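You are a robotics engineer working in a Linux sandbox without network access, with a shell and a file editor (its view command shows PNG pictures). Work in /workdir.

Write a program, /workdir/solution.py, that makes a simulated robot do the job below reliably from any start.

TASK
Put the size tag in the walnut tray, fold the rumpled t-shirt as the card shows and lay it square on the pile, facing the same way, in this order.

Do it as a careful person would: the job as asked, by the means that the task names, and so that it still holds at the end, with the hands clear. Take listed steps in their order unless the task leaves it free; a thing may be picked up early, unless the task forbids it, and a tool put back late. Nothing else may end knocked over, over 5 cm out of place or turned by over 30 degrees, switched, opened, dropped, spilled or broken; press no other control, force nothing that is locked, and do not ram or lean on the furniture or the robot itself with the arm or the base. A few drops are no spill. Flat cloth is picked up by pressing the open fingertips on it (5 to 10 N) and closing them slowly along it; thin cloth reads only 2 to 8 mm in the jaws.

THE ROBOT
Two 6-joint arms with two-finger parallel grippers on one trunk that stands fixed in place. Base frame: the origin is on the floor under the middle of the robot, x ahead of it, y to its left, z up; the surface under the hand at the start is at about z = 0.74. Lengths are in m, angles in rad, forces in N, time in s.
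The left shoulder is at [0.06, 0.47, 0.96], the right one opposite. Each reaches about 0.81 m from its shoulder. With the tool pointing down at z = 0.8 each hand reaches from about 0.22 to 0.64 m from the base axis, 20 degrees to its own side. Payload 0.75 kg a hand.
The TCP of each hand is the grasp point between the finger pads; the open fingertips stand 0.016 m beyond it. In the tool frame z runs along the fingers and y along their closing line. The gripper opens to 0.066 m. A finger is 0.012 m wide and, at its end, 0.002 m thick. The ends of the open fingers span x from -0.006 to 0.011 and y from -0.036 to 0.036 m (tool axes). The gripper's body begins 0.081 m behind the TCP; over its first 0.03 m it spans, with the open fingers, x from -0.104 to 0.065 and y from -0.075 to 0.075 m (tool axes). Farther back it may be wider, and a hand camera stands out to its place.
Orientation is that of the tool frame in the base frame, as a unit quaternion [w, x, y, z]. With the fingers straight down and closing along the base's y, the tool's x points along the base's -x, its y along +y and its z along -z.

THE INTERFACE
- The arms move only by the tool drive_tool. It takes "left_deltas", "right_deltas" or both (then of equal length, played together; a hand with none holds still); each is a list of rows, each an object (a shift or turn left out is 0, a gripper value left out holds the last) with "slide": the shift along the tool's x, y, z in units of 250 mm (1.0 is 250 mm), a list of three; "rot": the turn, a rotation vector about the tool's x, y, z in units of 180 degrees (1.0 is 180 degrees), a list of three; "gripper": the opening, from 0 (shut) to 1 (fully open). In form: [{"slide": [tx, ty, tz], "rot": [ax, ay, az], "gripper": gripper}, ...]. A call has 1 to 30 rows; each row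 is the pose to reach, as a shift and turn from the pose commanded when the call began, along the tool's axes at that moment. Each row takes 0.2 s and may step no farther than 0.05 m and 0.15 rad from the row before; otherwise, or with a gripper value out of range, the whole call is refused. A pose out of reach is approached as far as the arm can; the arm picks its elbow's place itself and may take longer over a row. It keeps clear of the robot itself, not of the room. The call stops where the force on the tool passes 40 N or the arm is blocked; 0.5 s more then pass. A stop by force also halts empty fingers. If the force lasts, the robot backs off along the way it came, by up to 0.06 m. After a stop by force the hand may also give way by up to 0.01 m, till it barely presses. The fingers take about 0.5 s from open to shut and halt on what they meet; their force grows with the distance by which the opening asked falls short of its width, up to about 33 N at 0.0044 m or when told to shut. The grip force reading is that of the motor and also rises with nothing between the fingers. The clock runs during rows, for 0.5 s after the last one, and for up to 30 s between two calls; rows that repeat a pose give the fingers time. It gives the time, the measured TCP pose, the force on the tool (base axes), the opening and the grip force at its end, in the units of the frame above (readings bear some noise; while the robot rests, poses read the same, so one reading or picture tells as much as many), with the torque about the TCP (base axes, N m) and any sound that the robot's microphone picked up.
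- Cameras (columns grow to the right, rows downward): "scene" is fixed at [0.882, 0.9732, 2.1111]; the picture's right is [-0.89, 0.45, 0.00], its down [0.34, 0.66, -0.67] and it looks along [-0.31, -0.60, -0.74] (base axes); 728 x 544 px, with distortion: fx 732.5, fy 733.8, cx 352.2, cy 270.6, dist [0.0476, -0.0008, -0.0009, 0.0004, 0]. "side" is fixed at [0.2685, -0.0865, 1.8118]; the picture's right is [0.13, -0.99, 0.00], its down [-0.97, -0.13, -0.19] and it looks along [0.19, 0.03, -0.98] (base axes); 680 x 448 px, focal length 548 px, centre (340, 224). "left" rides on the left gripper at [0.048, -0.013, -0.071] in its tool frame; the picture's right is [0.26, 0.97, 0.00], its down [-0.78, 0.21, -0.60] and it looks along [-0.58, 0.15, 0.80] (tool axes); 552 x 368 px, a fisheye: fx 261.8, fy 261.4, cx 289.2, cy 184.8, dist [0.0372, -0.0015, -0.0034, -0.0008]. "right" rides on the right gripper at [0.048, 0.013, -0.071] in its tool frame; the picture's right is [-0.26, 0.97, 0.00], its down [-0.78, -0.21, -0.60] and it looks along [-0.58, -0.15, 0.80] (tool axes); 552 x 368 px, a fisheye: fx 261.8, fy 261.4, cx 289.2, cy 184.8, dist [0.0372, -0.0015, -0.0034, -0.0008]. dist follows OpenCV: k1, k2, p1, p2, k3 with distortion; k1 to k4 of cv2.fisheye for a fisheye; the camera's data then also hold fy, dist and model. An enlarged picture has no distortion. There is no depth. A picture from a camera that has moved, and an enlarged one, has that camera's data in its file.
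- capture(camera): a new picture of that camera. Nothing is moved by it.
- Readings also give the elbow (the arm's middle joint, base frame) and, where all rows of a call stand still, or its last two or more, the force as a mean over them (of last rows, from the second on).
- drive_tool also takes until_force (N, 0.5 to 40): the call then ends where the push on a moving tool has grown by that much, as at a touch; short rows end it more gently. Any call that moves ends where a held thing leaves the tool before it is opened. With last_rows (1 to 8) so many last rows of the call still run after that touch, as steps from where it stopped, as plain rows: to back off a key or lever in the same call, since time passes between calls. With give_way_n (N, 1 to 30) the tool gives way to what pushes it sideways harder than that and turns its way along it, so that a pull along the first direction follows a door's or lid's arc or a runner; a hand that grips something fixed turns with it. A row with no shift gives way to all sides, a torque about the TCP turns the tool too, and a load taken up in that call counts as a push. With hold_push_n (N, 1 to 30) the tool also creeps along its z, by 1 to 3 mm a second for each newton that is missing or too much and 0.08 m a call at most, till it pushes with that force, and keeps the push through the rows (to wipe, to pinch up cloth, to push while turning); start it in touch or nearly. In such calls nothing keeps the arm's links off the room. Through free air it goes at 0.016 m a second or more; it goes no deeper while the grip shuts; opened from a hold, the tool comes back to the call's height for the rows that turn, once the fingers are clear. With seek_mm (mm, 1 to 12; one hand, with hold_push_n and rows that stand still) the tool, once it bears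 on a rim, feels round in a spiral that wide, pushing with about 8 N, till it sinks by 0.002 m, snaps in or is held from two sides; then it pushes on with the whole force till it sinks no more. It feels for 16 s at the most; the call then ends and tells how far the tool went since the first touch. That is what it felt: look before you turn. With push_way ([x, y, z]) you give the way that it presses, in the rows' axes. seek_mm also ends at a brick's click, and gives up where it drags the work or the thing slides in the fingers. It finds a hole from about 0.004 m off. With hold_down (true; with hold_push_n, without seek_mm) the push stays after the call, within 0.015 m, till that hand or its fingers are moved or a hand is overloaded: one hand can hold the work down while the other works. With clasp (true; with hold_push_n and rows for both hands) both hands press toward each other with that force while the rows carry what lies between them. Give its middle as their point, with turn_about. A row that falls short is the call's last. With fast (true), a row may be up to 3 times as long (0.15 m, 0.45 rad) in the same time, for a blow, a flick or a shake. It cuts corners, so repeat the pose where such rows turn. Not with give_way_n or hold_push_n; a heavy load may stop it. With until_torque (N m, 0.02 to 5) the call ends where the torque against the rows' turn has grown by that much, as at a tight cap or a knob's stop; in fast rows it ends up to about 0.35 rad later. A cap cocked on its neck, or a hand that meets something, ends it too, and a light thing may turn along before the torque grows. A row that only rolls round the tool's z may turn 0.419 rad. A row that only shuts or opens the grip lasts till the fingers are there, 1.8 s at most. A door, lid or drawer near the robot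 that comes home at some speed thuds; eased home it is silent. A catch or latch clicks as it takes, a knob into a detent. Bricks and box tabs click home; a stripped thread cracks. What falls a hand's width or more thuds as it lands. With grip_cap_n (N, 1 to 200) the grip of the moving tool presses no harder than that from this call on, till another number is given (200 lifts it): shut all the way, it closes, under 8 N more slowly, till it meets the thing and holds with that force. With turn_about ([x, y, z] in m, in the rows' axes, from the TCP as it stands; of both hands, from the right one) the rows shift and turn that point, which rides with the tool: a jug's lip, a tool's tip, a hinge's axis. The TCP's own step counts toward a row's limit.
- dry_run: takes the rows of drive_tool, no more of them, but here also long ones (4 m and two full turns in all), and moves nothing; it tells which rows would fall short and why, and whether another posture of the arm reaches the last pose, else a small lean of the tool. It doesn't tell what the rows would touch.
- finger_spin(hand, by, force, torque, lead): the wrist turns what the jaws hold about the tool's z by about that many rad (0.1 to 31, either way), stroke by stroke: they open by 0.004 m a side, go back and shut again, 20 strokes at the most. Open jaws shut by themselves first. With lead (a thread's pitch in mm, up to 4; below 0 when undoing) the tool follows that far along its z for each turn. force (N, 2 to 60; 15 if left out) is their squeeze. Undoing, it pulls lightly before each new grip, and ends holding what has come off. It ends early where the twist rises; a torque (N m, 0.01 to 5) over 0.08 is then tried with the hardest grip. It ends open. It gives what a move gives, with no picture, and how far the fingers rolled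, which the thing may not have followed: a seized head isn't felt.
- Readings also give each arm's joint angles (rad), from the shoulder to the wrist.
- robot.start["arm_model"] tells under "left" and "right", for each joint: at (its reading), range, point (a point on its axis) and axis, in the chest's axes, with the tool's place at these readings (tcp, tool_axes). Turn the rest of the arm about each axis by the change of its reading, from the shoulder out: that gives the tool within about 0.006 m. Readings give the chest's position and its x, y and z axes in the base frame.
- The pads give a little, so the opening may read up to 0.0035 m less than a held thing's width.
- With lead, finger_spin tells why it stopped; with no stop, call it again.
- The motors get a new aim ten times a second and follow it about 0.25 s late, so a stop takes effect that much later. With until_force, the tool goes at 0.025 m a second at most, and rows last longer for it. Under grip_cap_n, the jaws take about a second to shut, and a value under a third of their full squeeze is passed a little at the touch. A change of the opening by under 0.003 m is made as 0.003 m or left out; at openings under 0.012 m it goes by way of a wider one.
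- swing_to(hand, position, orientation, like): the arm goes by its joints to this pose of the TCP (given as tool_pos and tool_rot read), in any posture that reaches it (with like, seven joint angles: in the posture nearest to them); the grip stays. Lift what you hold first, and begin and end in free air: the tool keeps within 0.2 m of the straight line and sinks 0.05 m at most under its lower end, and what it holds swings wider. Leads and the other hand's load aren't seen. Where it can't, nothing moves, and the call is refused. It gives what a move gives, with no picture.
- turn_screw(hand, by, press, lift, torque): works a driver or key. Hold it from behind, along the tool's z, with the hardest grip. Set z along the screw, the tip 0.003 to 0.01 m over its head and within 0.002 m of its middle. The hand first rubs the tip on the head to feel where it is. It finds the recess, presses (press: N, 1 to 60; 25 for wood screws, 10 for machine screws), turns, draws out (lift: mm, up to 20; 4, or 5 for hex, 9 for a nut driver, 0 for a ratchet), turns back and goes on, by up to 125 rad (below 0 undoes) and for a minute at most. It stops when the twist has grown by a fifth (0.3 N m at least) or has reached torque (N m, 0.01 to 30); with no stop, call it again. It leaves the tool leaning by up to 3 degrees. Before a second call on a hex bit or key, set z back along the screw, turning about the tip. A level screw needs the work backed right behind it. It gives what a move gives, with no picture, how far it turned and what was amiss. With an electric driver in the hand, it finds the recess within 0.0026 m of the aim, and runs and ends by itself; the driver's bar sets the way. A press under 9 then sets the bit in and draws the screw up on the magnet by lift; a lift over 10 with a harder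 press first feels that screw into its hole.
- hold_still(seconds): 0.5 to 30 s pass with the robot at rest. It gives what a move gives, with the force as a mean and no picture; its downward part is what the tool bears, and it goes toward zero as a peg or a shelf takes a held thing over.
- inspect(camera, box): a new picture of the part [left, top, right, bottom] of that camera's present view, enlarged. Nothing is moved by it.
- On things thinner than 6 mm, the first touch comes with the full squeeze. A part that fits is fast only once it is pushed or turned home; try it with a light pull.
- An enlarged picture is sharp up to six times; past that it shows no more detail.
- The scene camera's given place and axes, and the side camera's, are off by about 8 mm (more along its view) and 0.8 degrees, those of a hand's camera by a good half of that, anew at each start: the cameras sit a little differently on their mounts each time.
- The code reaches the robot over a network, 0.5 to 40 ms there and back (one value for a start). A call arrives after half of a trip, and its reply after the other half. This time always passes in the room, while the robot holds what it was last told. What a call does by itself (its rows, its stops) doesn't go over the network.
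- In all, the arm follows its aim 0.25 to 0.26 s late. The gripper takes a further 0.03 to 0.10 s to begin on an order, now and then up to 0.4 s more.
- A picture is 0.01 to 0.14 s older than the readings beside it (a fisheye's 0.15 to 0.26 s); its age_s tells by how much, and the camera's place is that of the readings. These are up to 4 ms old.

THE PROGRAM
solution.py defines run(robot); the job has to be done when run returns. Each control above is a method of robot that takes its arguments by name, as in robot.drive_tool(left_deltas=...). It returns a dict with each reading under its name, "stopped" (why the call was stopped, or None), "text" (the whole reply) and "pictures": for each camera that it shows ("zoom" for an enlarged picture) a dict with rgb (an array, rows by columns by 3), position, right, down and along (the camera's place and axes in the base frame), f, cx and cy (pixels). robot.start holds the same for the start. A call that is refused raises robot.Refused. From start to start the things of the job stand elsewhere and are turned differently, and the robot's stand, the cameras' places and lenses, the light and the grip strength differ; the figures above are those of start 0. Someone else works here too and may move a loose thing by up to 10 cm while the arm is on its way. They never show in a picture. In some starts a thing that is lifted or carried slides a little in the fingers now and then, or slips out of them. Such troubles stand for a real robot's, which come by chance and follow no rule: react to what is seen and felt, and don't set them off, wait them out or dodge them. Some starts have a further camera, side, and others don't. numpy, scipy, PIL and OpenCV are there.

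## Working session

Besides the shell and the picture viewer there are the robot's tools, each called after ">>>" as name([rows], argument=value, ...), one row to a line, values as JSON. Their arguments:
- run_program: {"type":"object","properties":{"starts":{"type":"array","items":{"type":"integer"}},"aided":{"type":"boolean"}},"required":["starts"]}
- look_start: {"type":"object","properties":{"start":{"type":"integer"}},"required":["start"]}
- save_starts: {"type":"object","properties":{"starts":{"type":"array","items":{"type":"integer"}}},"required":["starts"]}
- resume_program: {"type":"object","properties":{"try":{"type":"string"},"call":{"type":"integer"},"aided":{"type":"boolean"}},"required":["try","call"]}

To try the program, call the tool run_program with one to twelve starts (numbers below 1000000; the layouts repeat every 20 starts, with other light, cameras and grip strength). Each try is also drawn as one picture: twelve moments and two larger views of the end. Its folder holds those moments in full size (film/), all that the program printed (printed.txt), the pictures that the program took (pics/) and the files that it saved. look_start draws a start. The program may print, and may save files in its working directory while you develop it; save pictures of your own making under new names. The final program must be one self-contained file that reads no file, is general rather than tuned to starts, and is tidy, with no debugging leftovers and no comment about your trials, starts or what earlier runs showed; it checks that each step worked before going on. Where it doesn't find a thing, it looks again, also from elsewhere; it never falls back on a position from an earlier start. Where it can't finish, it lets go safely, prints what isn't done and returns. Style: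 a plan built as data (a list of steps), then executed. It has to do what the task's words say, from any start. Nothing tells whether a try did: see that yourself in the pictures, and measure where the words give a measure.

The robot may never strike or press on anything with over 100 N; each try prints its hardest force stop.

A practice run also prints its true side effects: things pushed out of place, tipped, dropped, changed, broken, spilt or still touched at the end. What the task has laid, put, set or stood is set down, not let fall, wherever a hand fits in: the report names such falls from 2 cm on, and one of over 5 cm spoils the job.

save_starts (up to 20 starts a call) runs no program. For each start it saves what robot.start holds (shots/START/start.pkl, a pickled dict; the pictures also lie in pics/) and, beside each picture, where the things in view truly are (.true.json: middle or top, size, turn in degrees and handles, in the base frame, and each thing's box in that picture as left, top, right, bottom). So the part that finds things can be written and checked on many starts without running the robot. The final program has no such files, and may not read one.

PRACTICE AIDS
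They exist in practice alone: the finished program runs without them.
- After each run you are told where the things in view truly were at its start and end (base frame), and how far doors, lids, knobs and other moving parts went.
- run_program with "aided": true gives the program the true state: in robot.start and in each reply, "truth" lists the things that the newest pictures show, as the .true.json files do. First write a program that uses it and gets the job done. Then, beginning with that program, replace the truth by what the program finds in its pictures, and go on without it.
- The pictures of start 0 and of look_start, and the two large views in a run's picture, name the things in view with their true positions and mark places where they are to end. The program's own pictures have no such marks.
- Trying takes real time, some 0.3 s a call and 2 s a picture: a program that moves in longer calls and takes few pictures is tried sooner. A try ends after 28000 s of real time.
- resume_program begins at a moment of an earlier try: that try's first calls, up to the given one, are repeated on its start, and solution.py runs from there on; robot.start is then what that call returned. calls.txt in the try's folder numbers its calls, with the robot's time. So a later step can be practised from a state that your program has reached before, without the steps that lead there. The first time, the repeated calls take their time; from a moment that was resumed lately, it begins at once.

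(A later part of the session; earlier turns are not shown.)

```bash
cd /workdir; python3 -c "
import json,pickle,numpy as np,glob
np.set_printoptions(precision=3,suppress=True,linewidth=200)
for s in range(20):
    T={}
    for f in glob.glob(f'shots/{s}/pics/*.true.json'):
        for t in json.load(open(f))['things']:
            if 'top' in t: continue
            T.setdefault(t['name'],t)
    t=T['rumpled green t-shirt']
    c=np.array(t['centre']); oc=np.array(t['own_corners']); 
    v=oc[1]-oc[0]; a=np.arctan2(v[1],v[0])
    R=np.array([[np.cos(a),np.sin(a),0],[-np.sin(a),np.cos(a),0],[0,0,1]])
    print(s,round(np.degrees(a),1),((oc-c)@R.T)[:,:2].ravel(),((np.array(t['neck'])-c)@R.T)[:2], T.get('folding card',{}).get('centre'),T.get('folding card',{}).get('yaw'), list(T))
"
python3 -c "
from PIL import Image
im=Image.open('shots/8/pics/000_scene.png').crop((420,60,728,400)).resize((924,1020),Image.LANCZOS); im.save('v/a.png')
"
```

```text
0 101.4 [-0.071  0.061  0.105  0.061  0.069 -0.004 -0.022 -0.001] [ 0.063 -0.025] None None ['size tag', 'rumpled green t-shirt', 'folded green t-shirt', 'walnut tray']
1 96.8 [-0.072  0.062  0.105  0.062  0.068 -0.003 -0.022 -0.   ] [ 0.063 -0.025] None None ['size tag', 'rumpled green t-shirt', 'walnut tray', 'folded green t-shirt']
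2 78.6 [-0.072  0.062  0.105  0.062  0.069 -0.002 -0.021 -0.   ] [ 0.063 -0.024] None None ['size tag', 'rumpled green t-shirt', 'folded green t-shirt', 'walnut tray']
3 101.4 [-0.071  0.061  0.105  0.061  0.069 -0.004 -0.022 -0.001] [ 0.062 -0.026] [0.748, -0.122, 0.873] -111.0 ['size tag', 'rumpled green t-shirt', 'walnut tray', 'folded green t-shirt', 'folding card']
4 90.0 [-0.072  0.061  0.105  0.061  0.068 -0.005 -0.022 -0.001] [ 0.062 -0.026] None None ['size tag', 'rumpled green t-shirt', 'walnut tray', 'folded green t-shirt']
5 94.2 [-0.072  0.061  0.105  0.061  0.069 -0.004 -0.021 -0.   ] [ 0.062 -0.025] None None ['size tag', 'rumpled green t-shirt', 'folded green t-shirt', 'walnut tray']
6 95.9 [-0.071  0.062  0.105  0.062  0.069 -0.003 -0.021  0.   ] [ 0.063 -0.025] None None ['size tag', 'rumpled green t-shirt', 'walnut tray', 'folded green t-shirt']
7 87.4 [-0.072  0.062  0.104  0.062  0.068 -0.003 -0.022 -0.   ] [ 0.062 -0.025] None None ['size tag', 'rumpled green t-shirt', 'folded green t-shirt', 'walnut tray']
8 74.2 [-0.072  0.062  0.105  0.062  0.069 -0.004 -0.022  0.   ] [ 0.063 -0.025] [0.743, 0.002, 0.873] -81.0 ['size tag', 'rumpled green t-shirt', 'walnut tray', 'folded green t-shirt', 'folding card']
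9 94.8 [-0.072  0.061  0.106  0.061  0.069 -0.004 -0.021 -0.   ] [ 0.063 -0.025] None None ['size tag', 'rumpled green t-shirt', 'folded green t-shirt']
10 97.5 [-0.072  0.062  0.105  0.062  0.068 -0.004 -0.021 -0.   ] [ 0.062 -0.025] None None ['size tag', 'rumpled green t-shirt', 'walnut tray']
11 75.6 [-0.073  0.062  0.104  0.062  0.068 -0.003 -0.022 -0.   ] [ 0.062 -0.024] None None ['size tag', 'rumpled green t-shirt', 'walnut tray', 'folded green t-shirt']
12 116.9 [-0.072  0.061  0.105  0.061  0.068 -0.004 -0.021 -0.   ] [ 0.063 -0.025] None None ['size tag', 'rumpled green t-shirt', 'folded green t-shirt', 'walnut tray']
13 117.6 [-0.073  0.062  0.104  0.062  0.068 -0.004 -0.022 -0.001] [ 0.062 -0.026] None None ['size tag', 'rumpled green t-shirt', 'folded green t-shirt', 'walnut tray']
14 117.3 [-0.072  0.061  0.105  0.061  0.068 -0.004 -0.022 -0.001] [ 0.062 -0.025] None None ['size tag', 'rumpled green t-shirt', 'folded green t-shirt', 'walnut tray']
15 119.9 [-0.072  0.062  0.105  0.062  0.068 -0.004 -0.022 -0.   ] [ 0.063 -0.026] None None ['size tag', 'rumpled green t-shirt', 'walnut tray', 'folded green t-shirt']
16 108.1 [-0.071  0.061  0.105  0.061  0.069 -0.004 -0.021 -0.   ] [ 0.063 -0.025] [0.756, -0.273, 0.873] -80.0 ['size tag', 'rumpled green t-shirt', 'walnut tray', 'folded green t-shirt', 'folding card']
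17 111.9 [-0.072  0.061  0.104  0.061  0.069 -0.004 -0.022 -0.001] [ 0.062 -0.025] None None ['size tag', 'rumpled green t-shirt', 'walnut tray', 'folded green t-shirt']
18 111.9 [-0.072  0.061  0.104  0.061  0.069 -0.004 -0.022 -0.001] [ 0.062 -0.025] None None ['size tag', 'rumpled green t-shirt', 'folded green t-shirt', 'walnut tray']
19 100.7 [-0.072  0.061  0.105  0.061  0.068 -0.004 -0.021 -0.   ] [ 0.062 -0.025] None None ['size tag', 'rumpled green t-shirt', 'walnut tray', 'folded green t-shirt']
```

View /workdir/v/a.png

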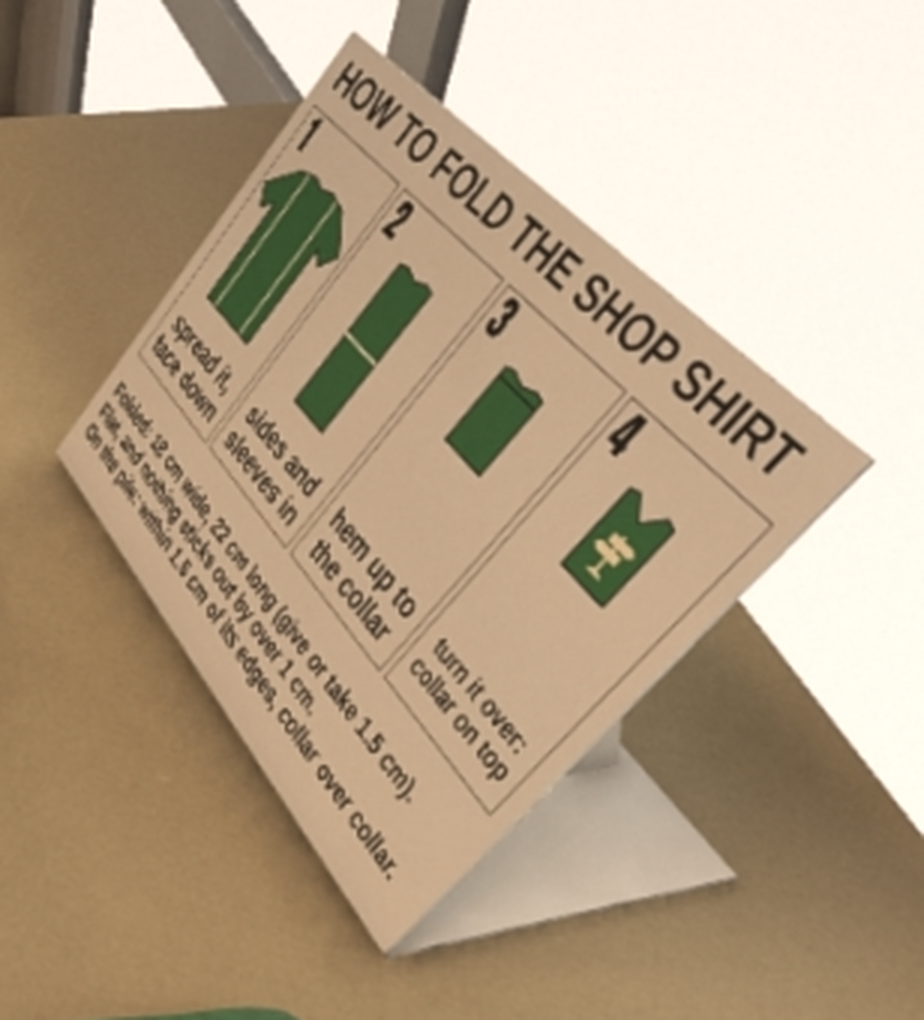

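```bash
mkdir -p /workdir/dev; cd /workdir/dev; cat > cam.py <<'EOF'
import numpy as np, cv2, json, pickle, glob
from PIL import Image
def project(p, P):
    P=np.asarray(P,float); d=P-np.asarray(p['position'])
    x=d@np.asarray(p['right']); y=d@np.asarray(p['down']); z=d@np.asarray(p['along'])
    fx=p['f']; fy=p.get('fy',fx); k=p.get('dist'); m=p.get('model')
    if m=='fisheye':
        r=np.hypot(x,y)+1e-12; t=np.arctan2(r,z); t2=t*t
        td=t*(1+t2*(k[0]+t2*(k[1]+t2*(k[2]+t2*k[3])))); a=x/r*td; b=y/r*td
        bad=t>1.35
    else:
        zz=np.maximum(z,1e-3); a=x/zz; b=y/zz; bad=z<1e-3
        if k is not None:
            r2=a*a+b*b; g=1+r2*(k[0]+r2*(k[1]+r2*k[4])); bad=bad|(r2>2.5)
            a,b=a*g+2*k[2]*a*b+k[3]*(r2+2*a*a), b*g+k[2]*(r2+2*b*b)+2*k[3]*a*b
    uv=np.stack([fx*a+p['cx'],fy*b+p['cy']],-1); uv[bad]=-1e4
    return uv
def ortho(p,z=0.74,x0=0.1,x1=1.0,y0=-0.75,y1=0.75,res=0.003):
    xs=np.arange(x1,x0,-res); ys=np.arange(y1,y0,-res)
    X,Y=np.meshgrid(xs,ys,indexing='ij')
    uv=project(p,np.stack([X,Y,np.full_like(X,z)],-1)).astype(np.float32)
    return cv2.remap(p['rgb'],uv[...,0],uv[...,1],cv2.INTER_LINEAR)
def load(png):
    p=json.load(open(png[:-4]+'.json')); p['rgb']=np.array(Image.open(png).convert('RGB')); return p
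def start(s): return pickle.load(open(f'/workdir/shots/{s}/start.pkl','rb'))
def truth(s):
    T={}
    for f in sorted(glob.glob(f'/workdir/shots/{s}/pics/*.true.json')):
        for t in json.load(open(f))['things']:
            if 'top' in t: continue
            n=t['name']
            if n.startswith('folded'): n='top' if t['centre'][2]>0.76 else 'bottom'
            T.setdefault(n,t)
    return T
def montage(ims,cols,path,labels=None):
    h=max(i.shape[0] for i in ims); w=max(i.shape[1] for i in ims); rows=(len(ims)+cols-1)//cols
    M=np.zeros((rows*h,cols*w,3),np.uint8)
    for k,im in enumerate(ims):
        if im.ndim==2: im=np.dstack([im]*3)
        im=np.ascontiguousarray(im).copy()
        if labels: cv2.putText(im,str(labels[k]),(4,16),cv2.FONT_HERSHEY_SIMPLEX,0.5,(255,255,0),1,cv2.LINE_AA)
        M[k//cols*h:k//cols*h+im.shape[0],k%cols*w:k%cols*w+im.shape[1]]=im
    Image.fromarray(M).save(path)
EOF
python3 -c "
from cam import *
ims=[]
res=0.004
for s in range(20):
    d=start(s); im=ortho(d['pictures']['side' if s!=2 else 'scene'],res=res).copy()
    px=lambda x,y:(int((0.75-y)/res),int((1.0-x)/res))
    for sy in (0.47,-0.47):
        cv2.circle(im,px(0.06,sy),int(0.6/res),(255,0,0),1); cv2.circle(im,px(0.06,sy),int(0.72/res),(0,0,255),1)
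    ims.append(im)
montage(ims,4,'../v/a.png',[str(i) for i in range(20)])
"
```

```text
(no output)
```

View /workdir/v/a.png

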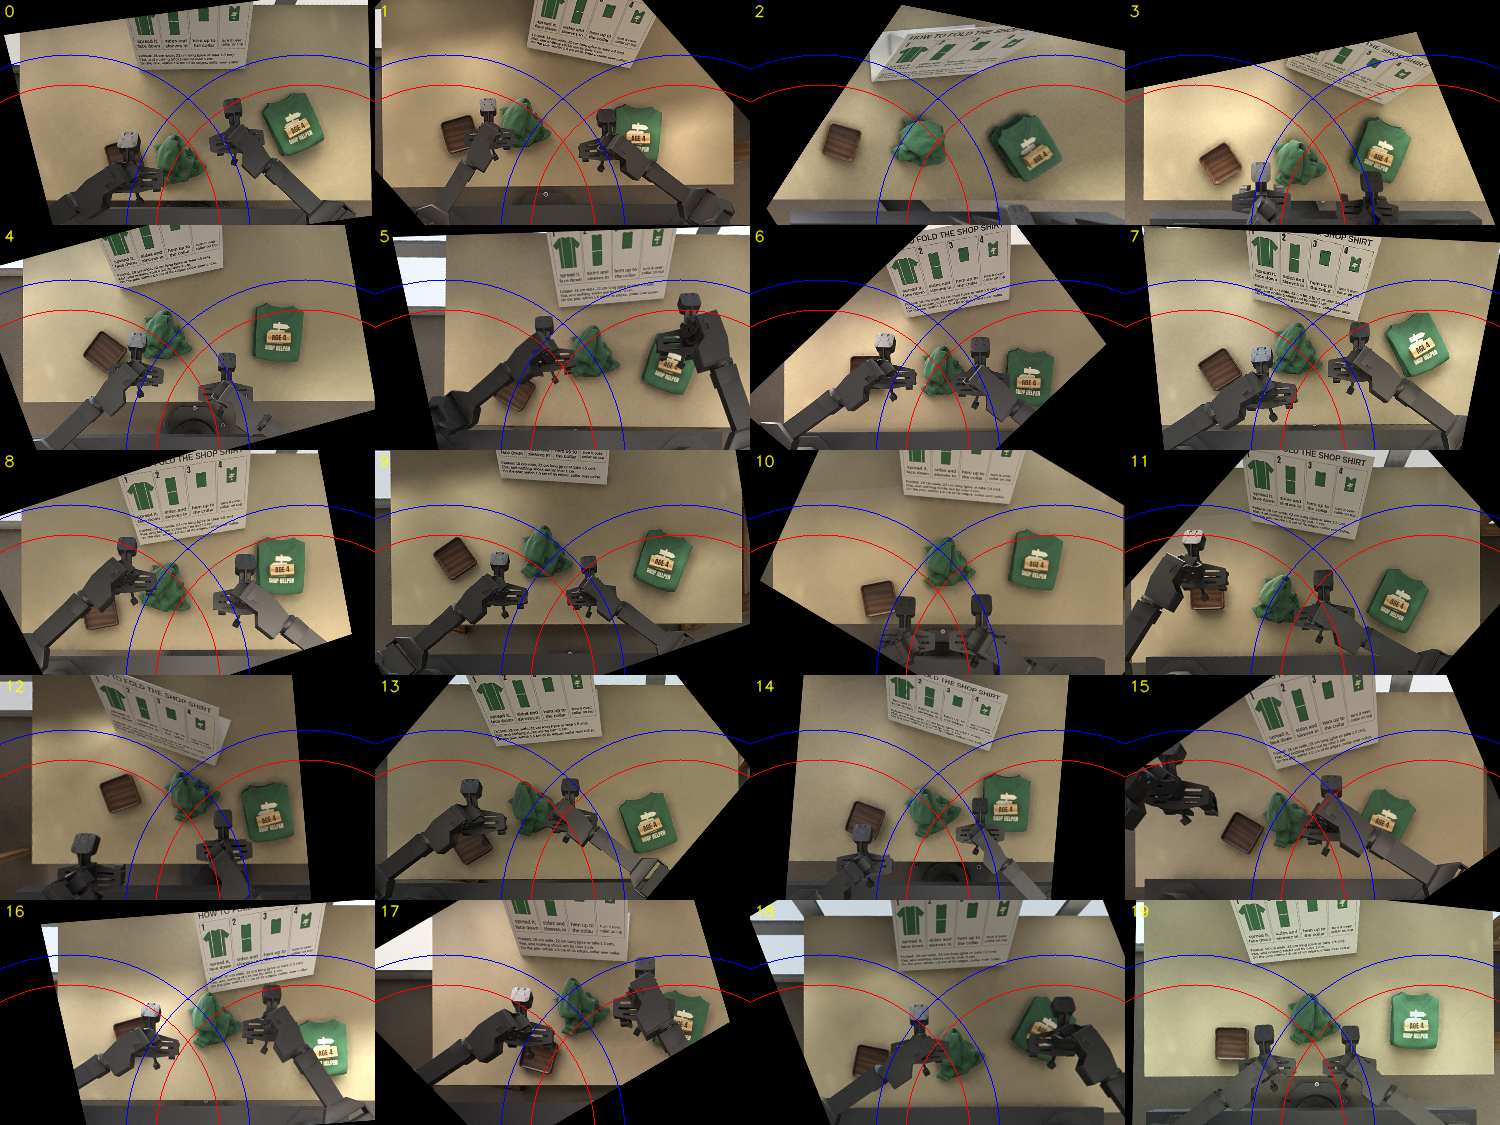

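```bash
cd /workdir; cat > solution.py <<'EOF'
import numpy as np, time, os, sys
from scipy.spatial.transform import Rotation as Rot

def run(robot):
    print(os.getcwd(), os.listdir('.'), sys.version, os.cpu_count())
    print([m for m in dir(robot) if not m.startswith('_')])
    t=time.time()
    r=robot.drive_tool(left_deltas=[{"slide":[0,0.1*(i+1),0]} for i in range(10)], right_deltas=[{"slide":[0,-0.1*(i+1),0]} for i in range(10)])
    print(time.time()-t); print(r['text']); print(list(r), list(r['pictures']))
    t=time.time(); r=robot.capture(camera='side'); print(time.time()-t); print(r['text']); print(list(r))
    t=time.time(); r=robot.inspect(camera='side',box=[220,200,380,340]); print(time.time()-t); print(r['text']); print({k:(v if k!='rgb' else v.shape) for k,v in r['pictures']['zoom'].items()})
    t=time.time(); r=robot.inspect(camera='right',box=[100,50,400,300]); print(time.time()-t); print(r['text']); print({k:(v if k!='rgb' else v.shape) for k,v in r['pictures']['zoom'].items()})
    t=time.time(); r=robot.hold_still(seconds=5); print(time.time()-t); print(r['text'])
    t=time.time(); r=robot.dry_run(left_deltas=[{"slide":[-3,0,0]}]); print(time.time()-t); print(r['text'])
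    t=time.time(); r=robot.drive_tool(right_deltas=[{"slide":[0,0,0],"gripper":0}]); print(time.time()-t); print(r['text'])
EOF
```

```text
(no output)
```

>>> run_program(starts=[0], aided=true)

```text
start 0: the program ran to its end; ended at 9 s after 7 calls; force stops 0; side effects: none; picture: runs/002_start0/film.png
truly, at the start (base frame, m): size tag middle [0.476, -0.416, 0.791], turned -61.0 degrees; walnut tray top [0.371, 0.249, 0.745], turned -74.0 degrees; rumpled green t-shirt middle [0.363, 0.039, 0.773], its own corners (two of the hem, then the upper outer ends) [[0.317, -0.043, 0.742], [0.282, 0.13, 0.745], [0.353, 0.107, 0.741], [0.368, 0.018, 0.741]], the middle of its top edge [0.375, 0.106, 0.742], 18% lying open; folded green t-shirt middle [0.501, -0.411, 0.771], turned -66.0 degrees; folded green t-shirt middle [0.508, -0.404, 0.75], turned -68.0 degrees; walnut tray middle [0.371, 0.249, 0.751], turned -74.0 degrees
truly, at the end (base frame, m): size tag middle [0.476, -0.416, 0.791], turned -61.0 degrees; walnut tray top [0.371, 0.249, 0.745], turned -74.0 degrees; rumpled green t-shirt middle [0.363, 0.039, 0.773], its own corners (two of the hem, then the upper outer ends) [[0.317, -0.043, 0.742], [0.282, 0.13, 0.745], [0.353, 0.107, 0.741], [0.368, 0.018, 0.741]], the middle of its top edge [0.375, 0.106, 0.742], 18% lying open; folded green t-shirt middle [0.501, -0.411, 0.771], turned -66.0 degrees; folded green t-shirt middle [0.508, -0.404, 0.75], turned -68.0 degrees; walnut tray middle [0.371, 0.249, 0.751], turned -74.0 degrees
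uth', 'pictures']
0.7179739475250244
3.20 times; it has an f, cx and cy of its own
{'position': array([ 0.2685, -0.0865,  1.8118]), 'right': array([ 0.1345, -0.9909,  0.    ]), 'down': array([-0.9733, -0.1321, -0.1879]), 'along': array([ 0.1862,  0.0253, -0.9822]), 'f': 1754.7, 'cx': 468.0, 'cy': 76.8, 'age_s': 0.051, 'rgb': (448, 680, 3)}
1.3849818706512451
1.46 times; it has an f, cx and cy of its own
{'position': array([ 0.3375, -0.3994,  1.0461]), 'right': array([ 0.2523,  0.9676, -0.0086]), 'down': array([ 0.7908, -0.2011,  0.5783]), 'along': array([ 0.5578, -0.1527, -0.8158]), 'f': 381.7, 'cx': 365.1, 'cy': 298.1, 'age_s': 0.233, 'rgb': (552, 552, 3)}
3.127143383026123
clock: 8.3
left_tool_pos: [0.2727, 0.3492, 1.0582]
left_tool_rot: [-0.004, 0.001, 1.0, 0.003]
left_force: [2.4, -1.9, 0.7]
left_mean force: [3.81, -2.47, 1.55]
left_ft_torque: [-0.04, -0.08, 0.01]
left_opening: 0.0661
left_finger_force: 0.0
left_joint angles: [0.517, -0.37, 0.0, 1.951, 0.0, 1.573, 0.513]
left_elbow: [0.014, 0.496, 1.2612]
right_tool_pos: [0.3824, -0.4124, 0.9741]
right_tool_rot: [-0.012, -0.002, 1.0, 0.0]
right_force: [4.7, 1.0, 0.1]
right_mean force: [5.95, 1.1, 0.45]
right_ft_torque: [0.04, 0.16, 0.01]
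right_opening: 0.0661
right_finger_force: 0.1
right_joint angles: [0.175, -0.045, 0.0, 1.916, 0.003, 1.295, 0.169]
right_elbow: [0.105, -0.4622, 1.262]
chest position: [-0.0001, -0.0001, 0.96]
chest axes: [[1.0, 0.0, 0.0], [0.0, 1.0, 0.0], [0.0, 0.0, 1.0]]
1.0387287139892578
left hand would fall short: row 1 (row 1: the arm is stretched; short by 0.451 m and 0.0 rad; no clear posture reaches the last pose from here)
0.631458044052124
clock: 9.2
left_tool_pos: [0.2726, 0.3492, 1.0582]
left_tool_rot: [-0.005, 0.001, 1.0, 0.003]
left_force: [2.5, -2.2, 0.6]
left_mean force: [3.0, -2.38, 0.83]
left_ft_torque: [-0.01, -0.09, 0.0]
left_opening: 0.0661
left_finger_force: 0.1
left_joint angles: [0.517, -0.37, 0.0, 1.953, 0.0, 1.573, 0.513]
left_elbow: [0.014, 0.496, 1.2612]
right_tool_pos: [0.3824, -0.4129, 0.9741]
right_tool_rot: [-0.012, -0.004, 1.0, 0.001]
right_force: [4.8, 1.2, -1.1]
right_mean force: [5.07, 1.07, -0.4]
right_ft_torque: [-0.02, -0.05, 0.01]
right_opening: 0.0
right_finger_force: 24.6
right_joint angles: [0.173, -0.045, 0.0, 1.916, 0.005, 1.295, 0.162]
right_elbow: [0.105, -0.4622, 1.262]
right joints allow a turn about the tool's z of: [2.793, -3.142]
chest position: [-0.0001, -0.0001, 0.96]
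chest axes: [[1.0, 0.0, 0.0], [0.0, 1.0, 0.0], [0.0, 0.0, 1.0]]
```

```bash
cd /workdir; ls -R runs; head -60 runs/002_start0/printed.txt; cat runs/002_start0/calls.txt | cut -c1-200
```

```text
runs:
002_start0

runs/002_start0:
calls.txt
film
film.png
pics
printed.txt
solution.py

runs/002_start0/film:
00_0s.png
01_0s.png
02_0s.png
03_8s.png
04_8s.png
05_8s.png
06_8s.png
07_8s.png
08_8s.png
09_9s.png
10_9s.png
11_9s.png

runs/002_start0/pics:
000_left.json
000_left.png
000_right.json
000_right.png
000_scene.json
000_scene.png
000_side.json
000_side.png
002_side.json
002_side.png
003_zoom.json
003_zoom.png
004_zoom.json
004_zoom.png
/workdir/runs/002_start0 ['.link', 'solution.py', 'printed.txt', 'pics'] 3.13.15 (main, Aug  5 2026, 12:25:43) [GCC 15.3.0] 2
['Refused', 'start']
1.8638570308685303
clock: 2.6
left_tool_pos: [0.2736, 0.3486, 1.0593]
left_tool_rot: [-0.003, 0.001, 1.0, 0.003]
left_force: [5.2, -3.4, 1.7]
left_ft_torque: [-0.06, -0.11, 0.02]
left_opening: 0.0661
left_finger_force: 0.1
left_joint angles: [0.517, -0.368, 0.0, 1.948, 0.0, 1.571, 0.513]
left_elbow: [0.014, 0.496, 1.2612]
right_tool_pos: [0.383, -0.4121, 0.9742]
right_tool_rot: [-0.012, -0.002, 1.0, 0.0]
right_force: [7.4, 0.6, 0.5]
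right_ft_torque: [0.01, 0.18, -0.04]
right_opening: 0.0661
right_finger_force: 0.0
right_joint angles: [0.175, -0.044, 0.0, 1.913, 0.005, 1.297, 0.169]
right_elbow: [0.106, -0.462, 1.2621]
left joints allow a turn about the tool's z of: [3.491, -2.443]
right joints allow a turn about the tool's z of: [2.793, -3.142]
chest position: [-0.0001, -0.0001, 0.96]
chest axes: [[1.0, 0.0, 0.0], [0.0, 1.0, 0.0], [0.0, 0.0, 1.0]]
['stopped', 'text', 'clock', 'left_tool_pos', 'left_tool_rot', 'left_force', 'left_ft_torque', 'left_opening', 'left_finger_force', 'left_joint angles', 'left_elbow', 'right_tool_pos', 'right_tool_rot', 'right_force', 'right_ft_torque', 'right_opening', 'right_finger_force', 'right_joint angles', 'right_elbow', "left joints allow a turn about the tool's z of", "right joints allow a turn about the tool's z of", 'chest position', 'chest axes', 'truth', 'pictures'] []
0.994999885559082
taken
['stopped', 'text', 'taken', 'truth', 'pictures']
0.7179739475250244
3.20 times; it has an f, cx and cy of its own
{'position': array([ 0.2685, -0.0865,  1.8118]), 'right': array([ 0.1345, -0.9909,  0.    ]), 'down': array([-0.9733, -0.1321, -0.1879]), 'along': array([ 0.1862,  0.0253, -0.9822]), 'f': 1754.7, 'cx': 468.0, 'cy': 76.8, 'age_s': 0.051, 'rgb': (448, 680, 3)}
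1.3849818706512451
1.46 times; it has an f, cx and cy of its own
{'position': array([ 0.3375, -0.3994,  1.0461]), 'right': array([ 0.2523,  0.9676, -0.0086]), 'down': array([ 0.7908, -0.2011,  0.5783]), 'along': array([ 0.5578, -0.1527, -0.8158]), 'f': 381.7, 'cx': 365.1, 'cy': 298.1, 'age_s': 0.233, 'rgb': (552, 552, 3)}
3.127143383026123
clock: 8.3
left_tool_pos: [0.2727, 0.3492, 1.0582]
left_tool_rot: [-0.004, 0.001, 1.0, 0.003]
left_force: [2.4, -1.9, 0.7]
left_mean force: [3.81, -2.47, 1.55]
left_ft_torque: [-0.04, -0.08, 0.01]
left_opening: 0.0661
left_finger_force: 0.0
left_joint angles: [0.517, -0.37, 0.0, 1.951, 0.0, 1.573, 0.513]
left_elbow: [0.014, 0.496, 1.2612]
right_tool_pos: [0.3824, -0.4124, 0.9741]
right_tool_rot: [-0.012, -0.002, 1.0, 0.0]
right_force: [4.7, 1.0, 0.1]
right_mean force: [5.95, 1.1, 0.45]
right_ft_torque: [0.04, 0.16, 0.01]
right_opening: 0.0661
right_finger_force: 0.1
right_joint angles: [0.175, -0.045, 0.0, 1.916, 0.003, 1.295, 0.169]
right_elbow: [0.105, -0.4622, 1.262]
chest position: [-0.0001, -0.0001, 0.96]
chest axes: [[1.0, 0.0, 0.0], [0.0, 1.0, 0.0], [0.0, 0.0, 1.0]]
1.0387287139892578
left hand would fall short: row 1 (row 1: the arm is stretched; short by 0.451 m and 0.0 rad; no clear posture reaches the last pose from here)
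0.631458044052124
clock: 9.2
1 2.6 s drive_tool
2 2.7 s capture
3 2.7 s inspect
4 2.7 s inspect
5 8.3 s hold_still
6 8.3 s dry_run
7 9.2 s drive_tool
```

```bash
which gcc g++ cc clang tcc rustc; python3 -c "import numba" ; python3 -c "import mujoco"; python3 -c "import sklearn"; python3 -c "import matplotlib"; python3 -c "import skimage"; ls $(python3 -c "import numpy,os;print(os.path.dirname(os.path.dirname(numpy.__file__)))"); lscpu | head -20
cd /workdir/dev; cat > lib.py <<'EOF'
import numpy as np, time
from scipy.spatial.transform import Rotation as Rot
np.set_printoptions(precision=4,suppress=True,linewidth=200)
SIDES=('left','right')
SH={'left':np.array([0.06,0.47,0.96]),'right':np.array([0.06,-0.47,0.96])}
def unit(v):
    v=np.asarray(v,float); return v/(np.linalg.norm(v)+1e-12)
def quatR(q): return Rot.from_quat([q[1],q[2],q[3],q[0]]).as_matrix()
def frame(d,c):
    z=unit(d); y=unit(np.asarray(c,float)-z*np.dot(c,z)); return np.stack([np.cross(y,z),y,z],1)
def down(yaw=0.0,tilt=0.0,tdir=None):
    """fingers down, front of hand facing yaw; leaned by tilt so the fingers point towards tdir"""
    R=Rot.from_euler('z',yaw).as_matrix()@np.diag([-1.,1,-1])
    if tdir is None: tdir=yaw
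    return Rot.from_rotvec(tilt*np.array([np.sin(tdir),-np.cos(tdir),0])).as_matrix()@R
def azim(side,p): return np.arctan2(p[1]-SH[side][1],p[0]-SH[side][0])
L1,L2,L3=0.30594,0.3,0.2
def ik(side,p,R):
    w=np.asarray(p)-R[:,2]*L3-SH[side]; psi=np.arctan2(w[1],w[0]); r=np.hypot(w[0],w[1]); D=np.linalg.norm(w)
    c=(D*D+L1*L1-L2*L2)/(2*D*L1)
    if c>=1: return None
    a1=np.arctan2(r,w[2])-np.arccos(c); e=L1*np.array([np.sin(a1),np.cos(a1)]); a2=np.arctan2(r-e[0],w[2]-e[1])
    F=Rot.from_euler('ZY',[psi,a2]).as_matrix()
    q5,q6,q7=Rot.from_matrix(F.T@R).as_euler('ZYZ')
    s=-1 if side=='left' else 1
    return np.array([s*psi,a1-0.1974,a2-a1+0.1974,s*q5,q6,s*q7])
class Bot:
    def __init__(s,robot):
        s.r=robot; s.last=robot.start; s.cmd={}; s.g={}
        for h in SIDES:
            s.sync(h); s.g[h]=min(1,s.last[h+'_opening']/0.066)
    def pose(s,h): return np.array(s.last[h+'_tool_pos']),quatR(s.last[h+'_tool_rot'])
    def sync(s,h): s.cmd[h]=s.pose(h)
    def play(s,paths,**o):
        n=max(len(v) for v in paths.values())
        for i0 in range(0,n,30):
            kw={}; end={}
            for h,path in paths.items():
                path=list(path)+[path[-1]]*(n-len(path)); p0,R0=s.cmd[h]; rows=[]
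                for p,R,g in path[i0:i0+30]:
                    row={'slide':[float(x) for x in R0.T@(p-p0)/0.25],'rot':[float(x) for x in Rot.from_matrix(R0.T@R).as_rotvec()/np.pi]}
                    if g is not None: row['gripper']=float(g); s.g[h]=g
                    rows.append(row); end[h]=(np.array(p),R)
                kw[h+'_deltas']=rows
            s.last=s.r.drive_tool(**kw,**o); s.cmd.update(end)
            if s.last['stopped']:
                print('  stopped:',s.last['stopped'])
                for h in paths: s.sync(h)
                return False
        return True
    def line(s,h,ways,step=0.04,rs=0.14,n=None):
        out=[]; p0,R0=s.cmd[h]
        for w in ways:
            p=np.array(w[0],float); R=w[1] if len(w)>1 and w[1] is not None else R0; g=w[2] if len(w)>2 else None
            rv=Rot.from_matrix(R0.T@R).as_rotvec()
            k=max(1,int(np.ceil(max(np.linalg.norm(p-p0)/step,np.linalg.norm(rv)/rs))),n or 1)
            for i in range(1,k+1): out.append((p0+(p-p0)*i/k,R0@Rot.from_rotvec(rv*i/k).as_matrix(),g))
            p0,R0=p,R
        return out
    def go(s,step=0.04,opts={},**tg):
        n=max(len(s.line(h,[w],step)) for h,w in tg.items())
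        return s.play({h:s.line(h,[w],step,n=n) for h,w in tg.items()},**opts)
    def grip(s,h,g,n=1,**o):
        p,R=s.cmd[h]; g0=s.g[h]
        return s.play({h:[(p,R,g0+(g-g0)*(i+1)/n) for i in range(n)]},**o)
    def rep(s,tag,hs=SIDES):
        for h in hs:
            p,R=s.pose(h); print(tag,h,'t',s.last['clock'],'p',p,'err',p-s.cmd[h][0],'rerr',np.degrees(Rot.from_matrix(R@s.cmd[h][1].T).as_rotvec()).round(1),'F',s.last[h+'_force'],'open',s.last[h+'_opening'],'gf',s.last[h+'_finger_force'])
    def pic(s,c):
        r=s.r.capture(camera=c); s.truth=r.get('truth'); return r['pictures'][c]
def shirt(tr):
    tr=tr['things'] if isinstance(tr,dict) else tr
    for t in tr:
        if t['name'].startswith('rumpled'): return t
EOF
python3 -c "
from lib import *
from cam import *
d=start(0)
for h in SIDES: print(ik(h,d[h+'_tool_pos'],quatR(d[h+'_tool_rot'])),d[h+'_joint angles'])
"
cat > ../solution.py <<'EOF'
import sys; sys.path.insert(0,'/workdir/dev')
from lib import *
def run(robot):
    b=Bot(robot); T0=time.time()
    t=shirt(robot.start['truth']); print(t)
    c=np.array(t['centre']); h='left'; o='right'
    R=down(azim(h,c))
    b.go(left=([c[0],c[1],0.95],R),right=([0.3,-0.35,1.1],down(0.5))); b.rep('above')
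    b.pic('left')
    b.go(left=([c[0],c[1],0.80],R)); b.rep('low')
    b.pic('left')
    b.go(left=([c[0],c[1],0.74],R),step=0.005,opts=dict(until_force=6)); b.rep('touch'); print(b.last['text'])
    b.grip(h,0,5); b.rep('closed'); b.pic('left'); print(time.time()-T0)
    b.go(left=([0.42,0,1.0],R)); b.rep('lift'); b.pic('scene'); b.pic('right'); print(time.time()-T0)
    R=down(azim(h,c),1.2)
    b.go(left=([0.42,0,1.3],R)); b.rep('lift'); b.pic('scene'); print(shirt(b.truth)); b.pic('right'); b.pic('side'); print(time.time()-T0)
    robot.hold_still(seconds=3); b.pic('scene'); print(shirt(b.truth)); print(time.time()-T0)
EOF
```

```text
OpenGL
PIL
__pycache__
absl
absl_py-2.2.2.dist-info
etils
etils-1.12.0.dist-info
fsspec
fsspec-2024.12.0.dist-info
glfw
glfw-2.10.0.dist-info
importlib_resources
importlib_resources-6.4.4.dist-info
mujoco
mujoco-3.10.0.dist-info
mujoco.libs
numpy
numpy-2.3.5.dist-info
numpy.libs
pillow-12.3.0.dist-info
pillow.libs
pyopengl-3.1.10.dist-info
scipy
scipy-1.16.1.dist-info
scipy.libs
typing_extensions-4.15.0.dist-info
typing_extensions.py
zipp
zipp-3.21.0.dist-info
[1.0518 0.2419 1.2619 0.001  1.6522 1.0479] [1.052, 0.243, 0.0, 1.26, 0.002, 1.653, 1.047]
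[0.7569 0.3194 1.4196 0.0038 1.4183 0.7503] [0.757, 0.319, 0.0, 1.421, 0.003, 1.417, 0.75]which: no gcc in (/usr/local/sbin:/usr/local/bin:/usr/sbin:/usr/bin:/sbin:/bin)
which: no g++ in (/usr/local/sbin:/usr/local/bin:/usr/sbin:/usr/bin:/sbin:/bin)
which: no cc in (/usr/local/sbin:/usr/local/bin:/usr/sbin:/usr/bin:/sbin:/bin)
which: no clang in (/usr/local/sbin:/usr/local/bin:/usr/sbin:/usr/bin:/sbin:/bin)
which: no tcc in (/usr/local/sbin:/usr/local/bin:/usr/sbin:/usr/bin:/sbin:/bin)
which: no rustc in (/usr/local/sbin:/usr/local/bin:/usr/sbin:/usr/bin:/sbin:/bin)
Traceback (most recent call last):
  File "<string>", line 1, in <module>
    import numba
ModuleNotFoundError: No module named 'numba'
Traceback (most recent call last):
  File "<string>", line 1, in <module>
    import sklearn
ModuleNotFoundError: No module named 'sklearn'
Traceback (most recent call last):
  File "<string>", line 1, in <module>
    import matplotlib
ModuleNotFoundError: No module named 'matplotlib'
Traceback (most recent call last):
  File "<string>", line 1, in <module>
    import skimage
ModuleNotFoundError: No module named 'skimage'
bash: lscpu: command not found
```

>>> run_program(starts=[0], aided=true)

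```text
start 0: the program ran to its end; ended at 18 s after 16 calls; force stops 0; side effects: shirt is still touched; picture: runs/003_start0/film.png
truly, at the start (base frame, m): size tag middle [0.476, -0.416, 0.791], turned -61.0 degrees; walnut tray top [0.371, 0.249, 0.745], turned -74.0 degrees; rumpled green t-shirt middle [0.363, 0.039, 0.773], its own corners (two of the hem, then the upper outer ends) [[0.317, -0.043, 0.742], [0.282, 0.13, 0.745], [0.353, 0.107, 0.741], [0.368, 0.018, 0.741]], the middle of its top edge [0.375, 0.106, 0.742], 18% lying open; folded green t-shirt middle [0.501, -0.411, 0.771], turned -66.0 degrees; folded green t-shirt middle [0.508, -0.404, 0.75], turned -68.0 degrees; walnut tray middle [0.371, 0.249, 0.751], turned -74.0 degrees
truly, at the end (base frame, m): size tag middle [0.476, -0.416, 0.791], turned -61.0 degrees; walnut tray top [0.371, 0.249, 0.745], turned -74.0 degrees; rumpled green t-shirt middle [0.438, -0.017, 1.158], its own corners (two of the hem, then the upper outer ends) [[0.4, -0.044, 1.029], [0.401, -0.025, 1.056], [0.424, 0.012, 1.15], [0.465, -0.075, 1.004]], the middle of its top edge [0.423, 0.004, 1.129], 12% lying open; folded green t-shirt middle [0.501, -0.411, 0.771], turned -66.0 degrees; folded green t-shirt middle [0.508, -0.404, 0.75], turned -68.0 degrees
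.3659, 0.0342, 0.7726]
left_tool_rot: [0.006, 0.459, 0.888, -0.003]
left_force: [-1.8, 0.6, 3.7]
left_ft_torque: [-0.01, -0.16, 0.06]
left_opening: 0.0659
left_finger_force: 0.1
left_joint angles: [0.958, 0.852, 0.0, 1.206, 0.0, 1.072, 0.003]
left_elbow: [0.2121, 0.253, 1.1129]
right_tool_pos: [0.3003, -0.3495, 1.0982]
right_tool_rot: [0.002, -0.244, 0.97, 0.003]
right_force: [2.7, 1.0, 1.8]
right_ft_torque: [-0.12, 0.1, -0.01]
right_opening: 0.0661
right_finger_force: 0.0
right_joint angles: [0.461, -0.295, 0.0, 1.752, 0.005, 1.679, -0.033]
right_elbow: [0.033, -0.483, 1.2641]
left joints allow a turn about the tool's z of: [2.967, -2.967]
chest position: [-0.0002, -0.0001, 0.96]
chest axes: [[1.0, 0.0, 0.0001], [0.0, 1.0, 0.0], [-0.0001, 0.0, 1.0]]
stopped in row 10 (left hand): the force on the tool changed by as much as was asked; the commanded pose now lies on the row's line, as far along as the tool got
closed left t 9.8 p [0.3681 0.0362 0.7724] err [ 0.0022  0.002  -0.0002] rerr [0.1 0.1 0.2] F [0.0, 2.5, 3.0] open 0.0094 gf 32.6
closed right t 9.8 p [ 0.3002 -0.3496  1.0981] err [ 0.0002  0.0004 -0.0019] rerr [ 0.4 -0.1 -0.4] F [2.4, 0.9, 1.1] open 0.0661 gf 0.0
62.665478229522705
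lift left t 11.4 p [0.4053 0.0092 0.9499] err [-0.0147  0.0092 -0.0501] rerr [-0.3 -0.4 -0. ] F [-5.2, 8.2, -2.1] open 0.009 gf 32.3
lift right t 11.4 p [ 0.3002 -0.3496  1.098 ] err [ 0.0002  0.0004 -0.002 ] rerr [ 0.4 -0.1 -0.4] F [1.8, 0.8, 0.7] open 0.0661 gf 0.1
79.27974271774292
lift left t 13.9 p [0.4053 0.0079 1.2381] err [-0.0147  0.0079 -0.0619] rerr [ 0.4  0.6 -0.3] F [5.9, -7.5, 3.2] open 0.009 gf 32.7
lift right t 13.9 p [ 0.3001 -0.3494  1.098 ] err [ 0.0001  0.0006 -0.002 ] rerr [ 0.4 -0.1 -0.4] F [-1.6, -1.5, -1.1] open 0.0661 gf 0.1
{'name': 'rumpled green t-shirt', 'centre': [0.44, -0.019, 1.159], 'corners': [[0.382, -0.073, 1.066], [0.465, -0.101, 1.015], [0.515, 0.012, 1.074], [0.39, 0.051, 1.188]], 'top_z': 1.261, 'own_corners': [[0.406, -0.051, 1.029], [0.405, -0.028, 1.055], [0.426, 0.011, 1.15], [0.474, -0.084, 1.007]], 'lies_open': 0.13, 'neck': [0.425, 0.002, 1.128]}
101.3167176246643
{'name': 'rumpled green t-shirt', 'centre': [0.438, -0.017, 1.158], 'corners': [[0.377, -0.068, 1.065], [0.457, -0.092, 1.011], [0.51, 0.017, 1.073], [0.398, 0.057, 1.183]], 'top_z': 1.261, 'own_corners': [[0.4, -0.044, 1.029], [0.401, -0.025, 1.056], [0.424, 0.012, 1.15], [0.465, -0.075, 1.004]], 'lies_open': 0.12, 'neck': [0.423, 0.004, 1.129]}
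124.18725872039795
```

View /workdir/runs/003_start0/film.png

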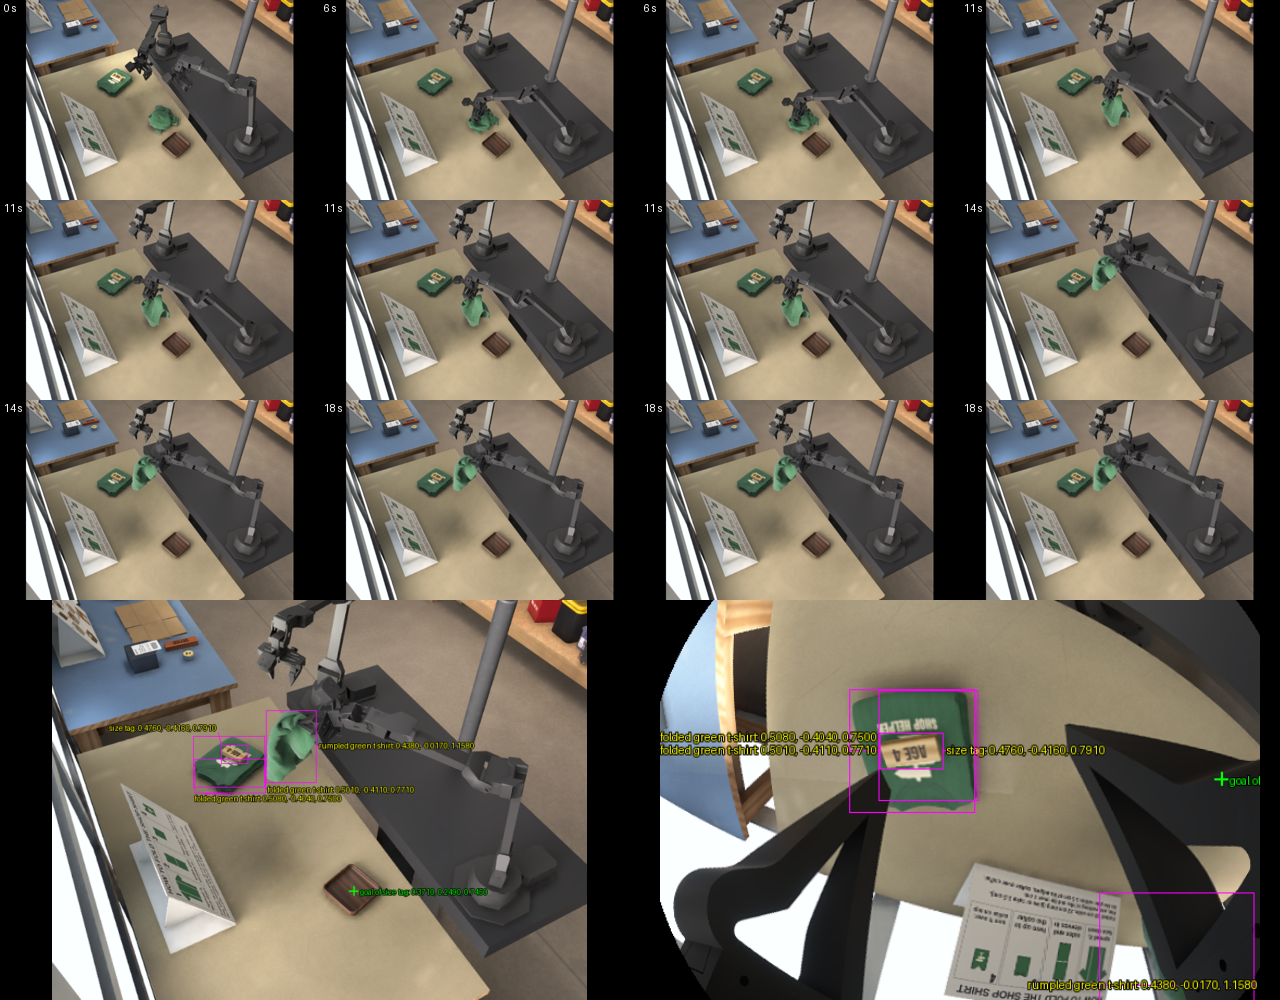

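```bash
cd /workdir/dev; python3 -c "
from cam import *
ims=[]
for s in [10,19,9,4,7,14]:
    d=start(s); t=truth(s)['rumpled green t-shirt']; c=t['centre']; res=0.0006
    x1=c[0]+0.16;y1=c[1]+0.16
    im=ortho(d['pictures']['side'],z=0.745,x0=c[0]-0.16,x1=x1,y0=c[1]-0.16,y1=y1,res=res).copy()
    for k,q in enumerate(t['own_corners']+[t['neck']]):
        u=(int((y1-q[1])/res),int((x1-q[0])/res)); cv2.circle(im,u,4,(255,0,0),1); cv2.putText(im,str(k),u,0,0.6,(255,255,0),1)
    ims.append(im)
montage(ims,3,'../v/a.png')
montage([load('../runs/003_start0/pics/'+f+'.png')['rgb'] for f in ['002_left','004_left','008_left','014_scene','015_right','016_side']],3,'../v/b.png')
"
```

```text
(no output)
```

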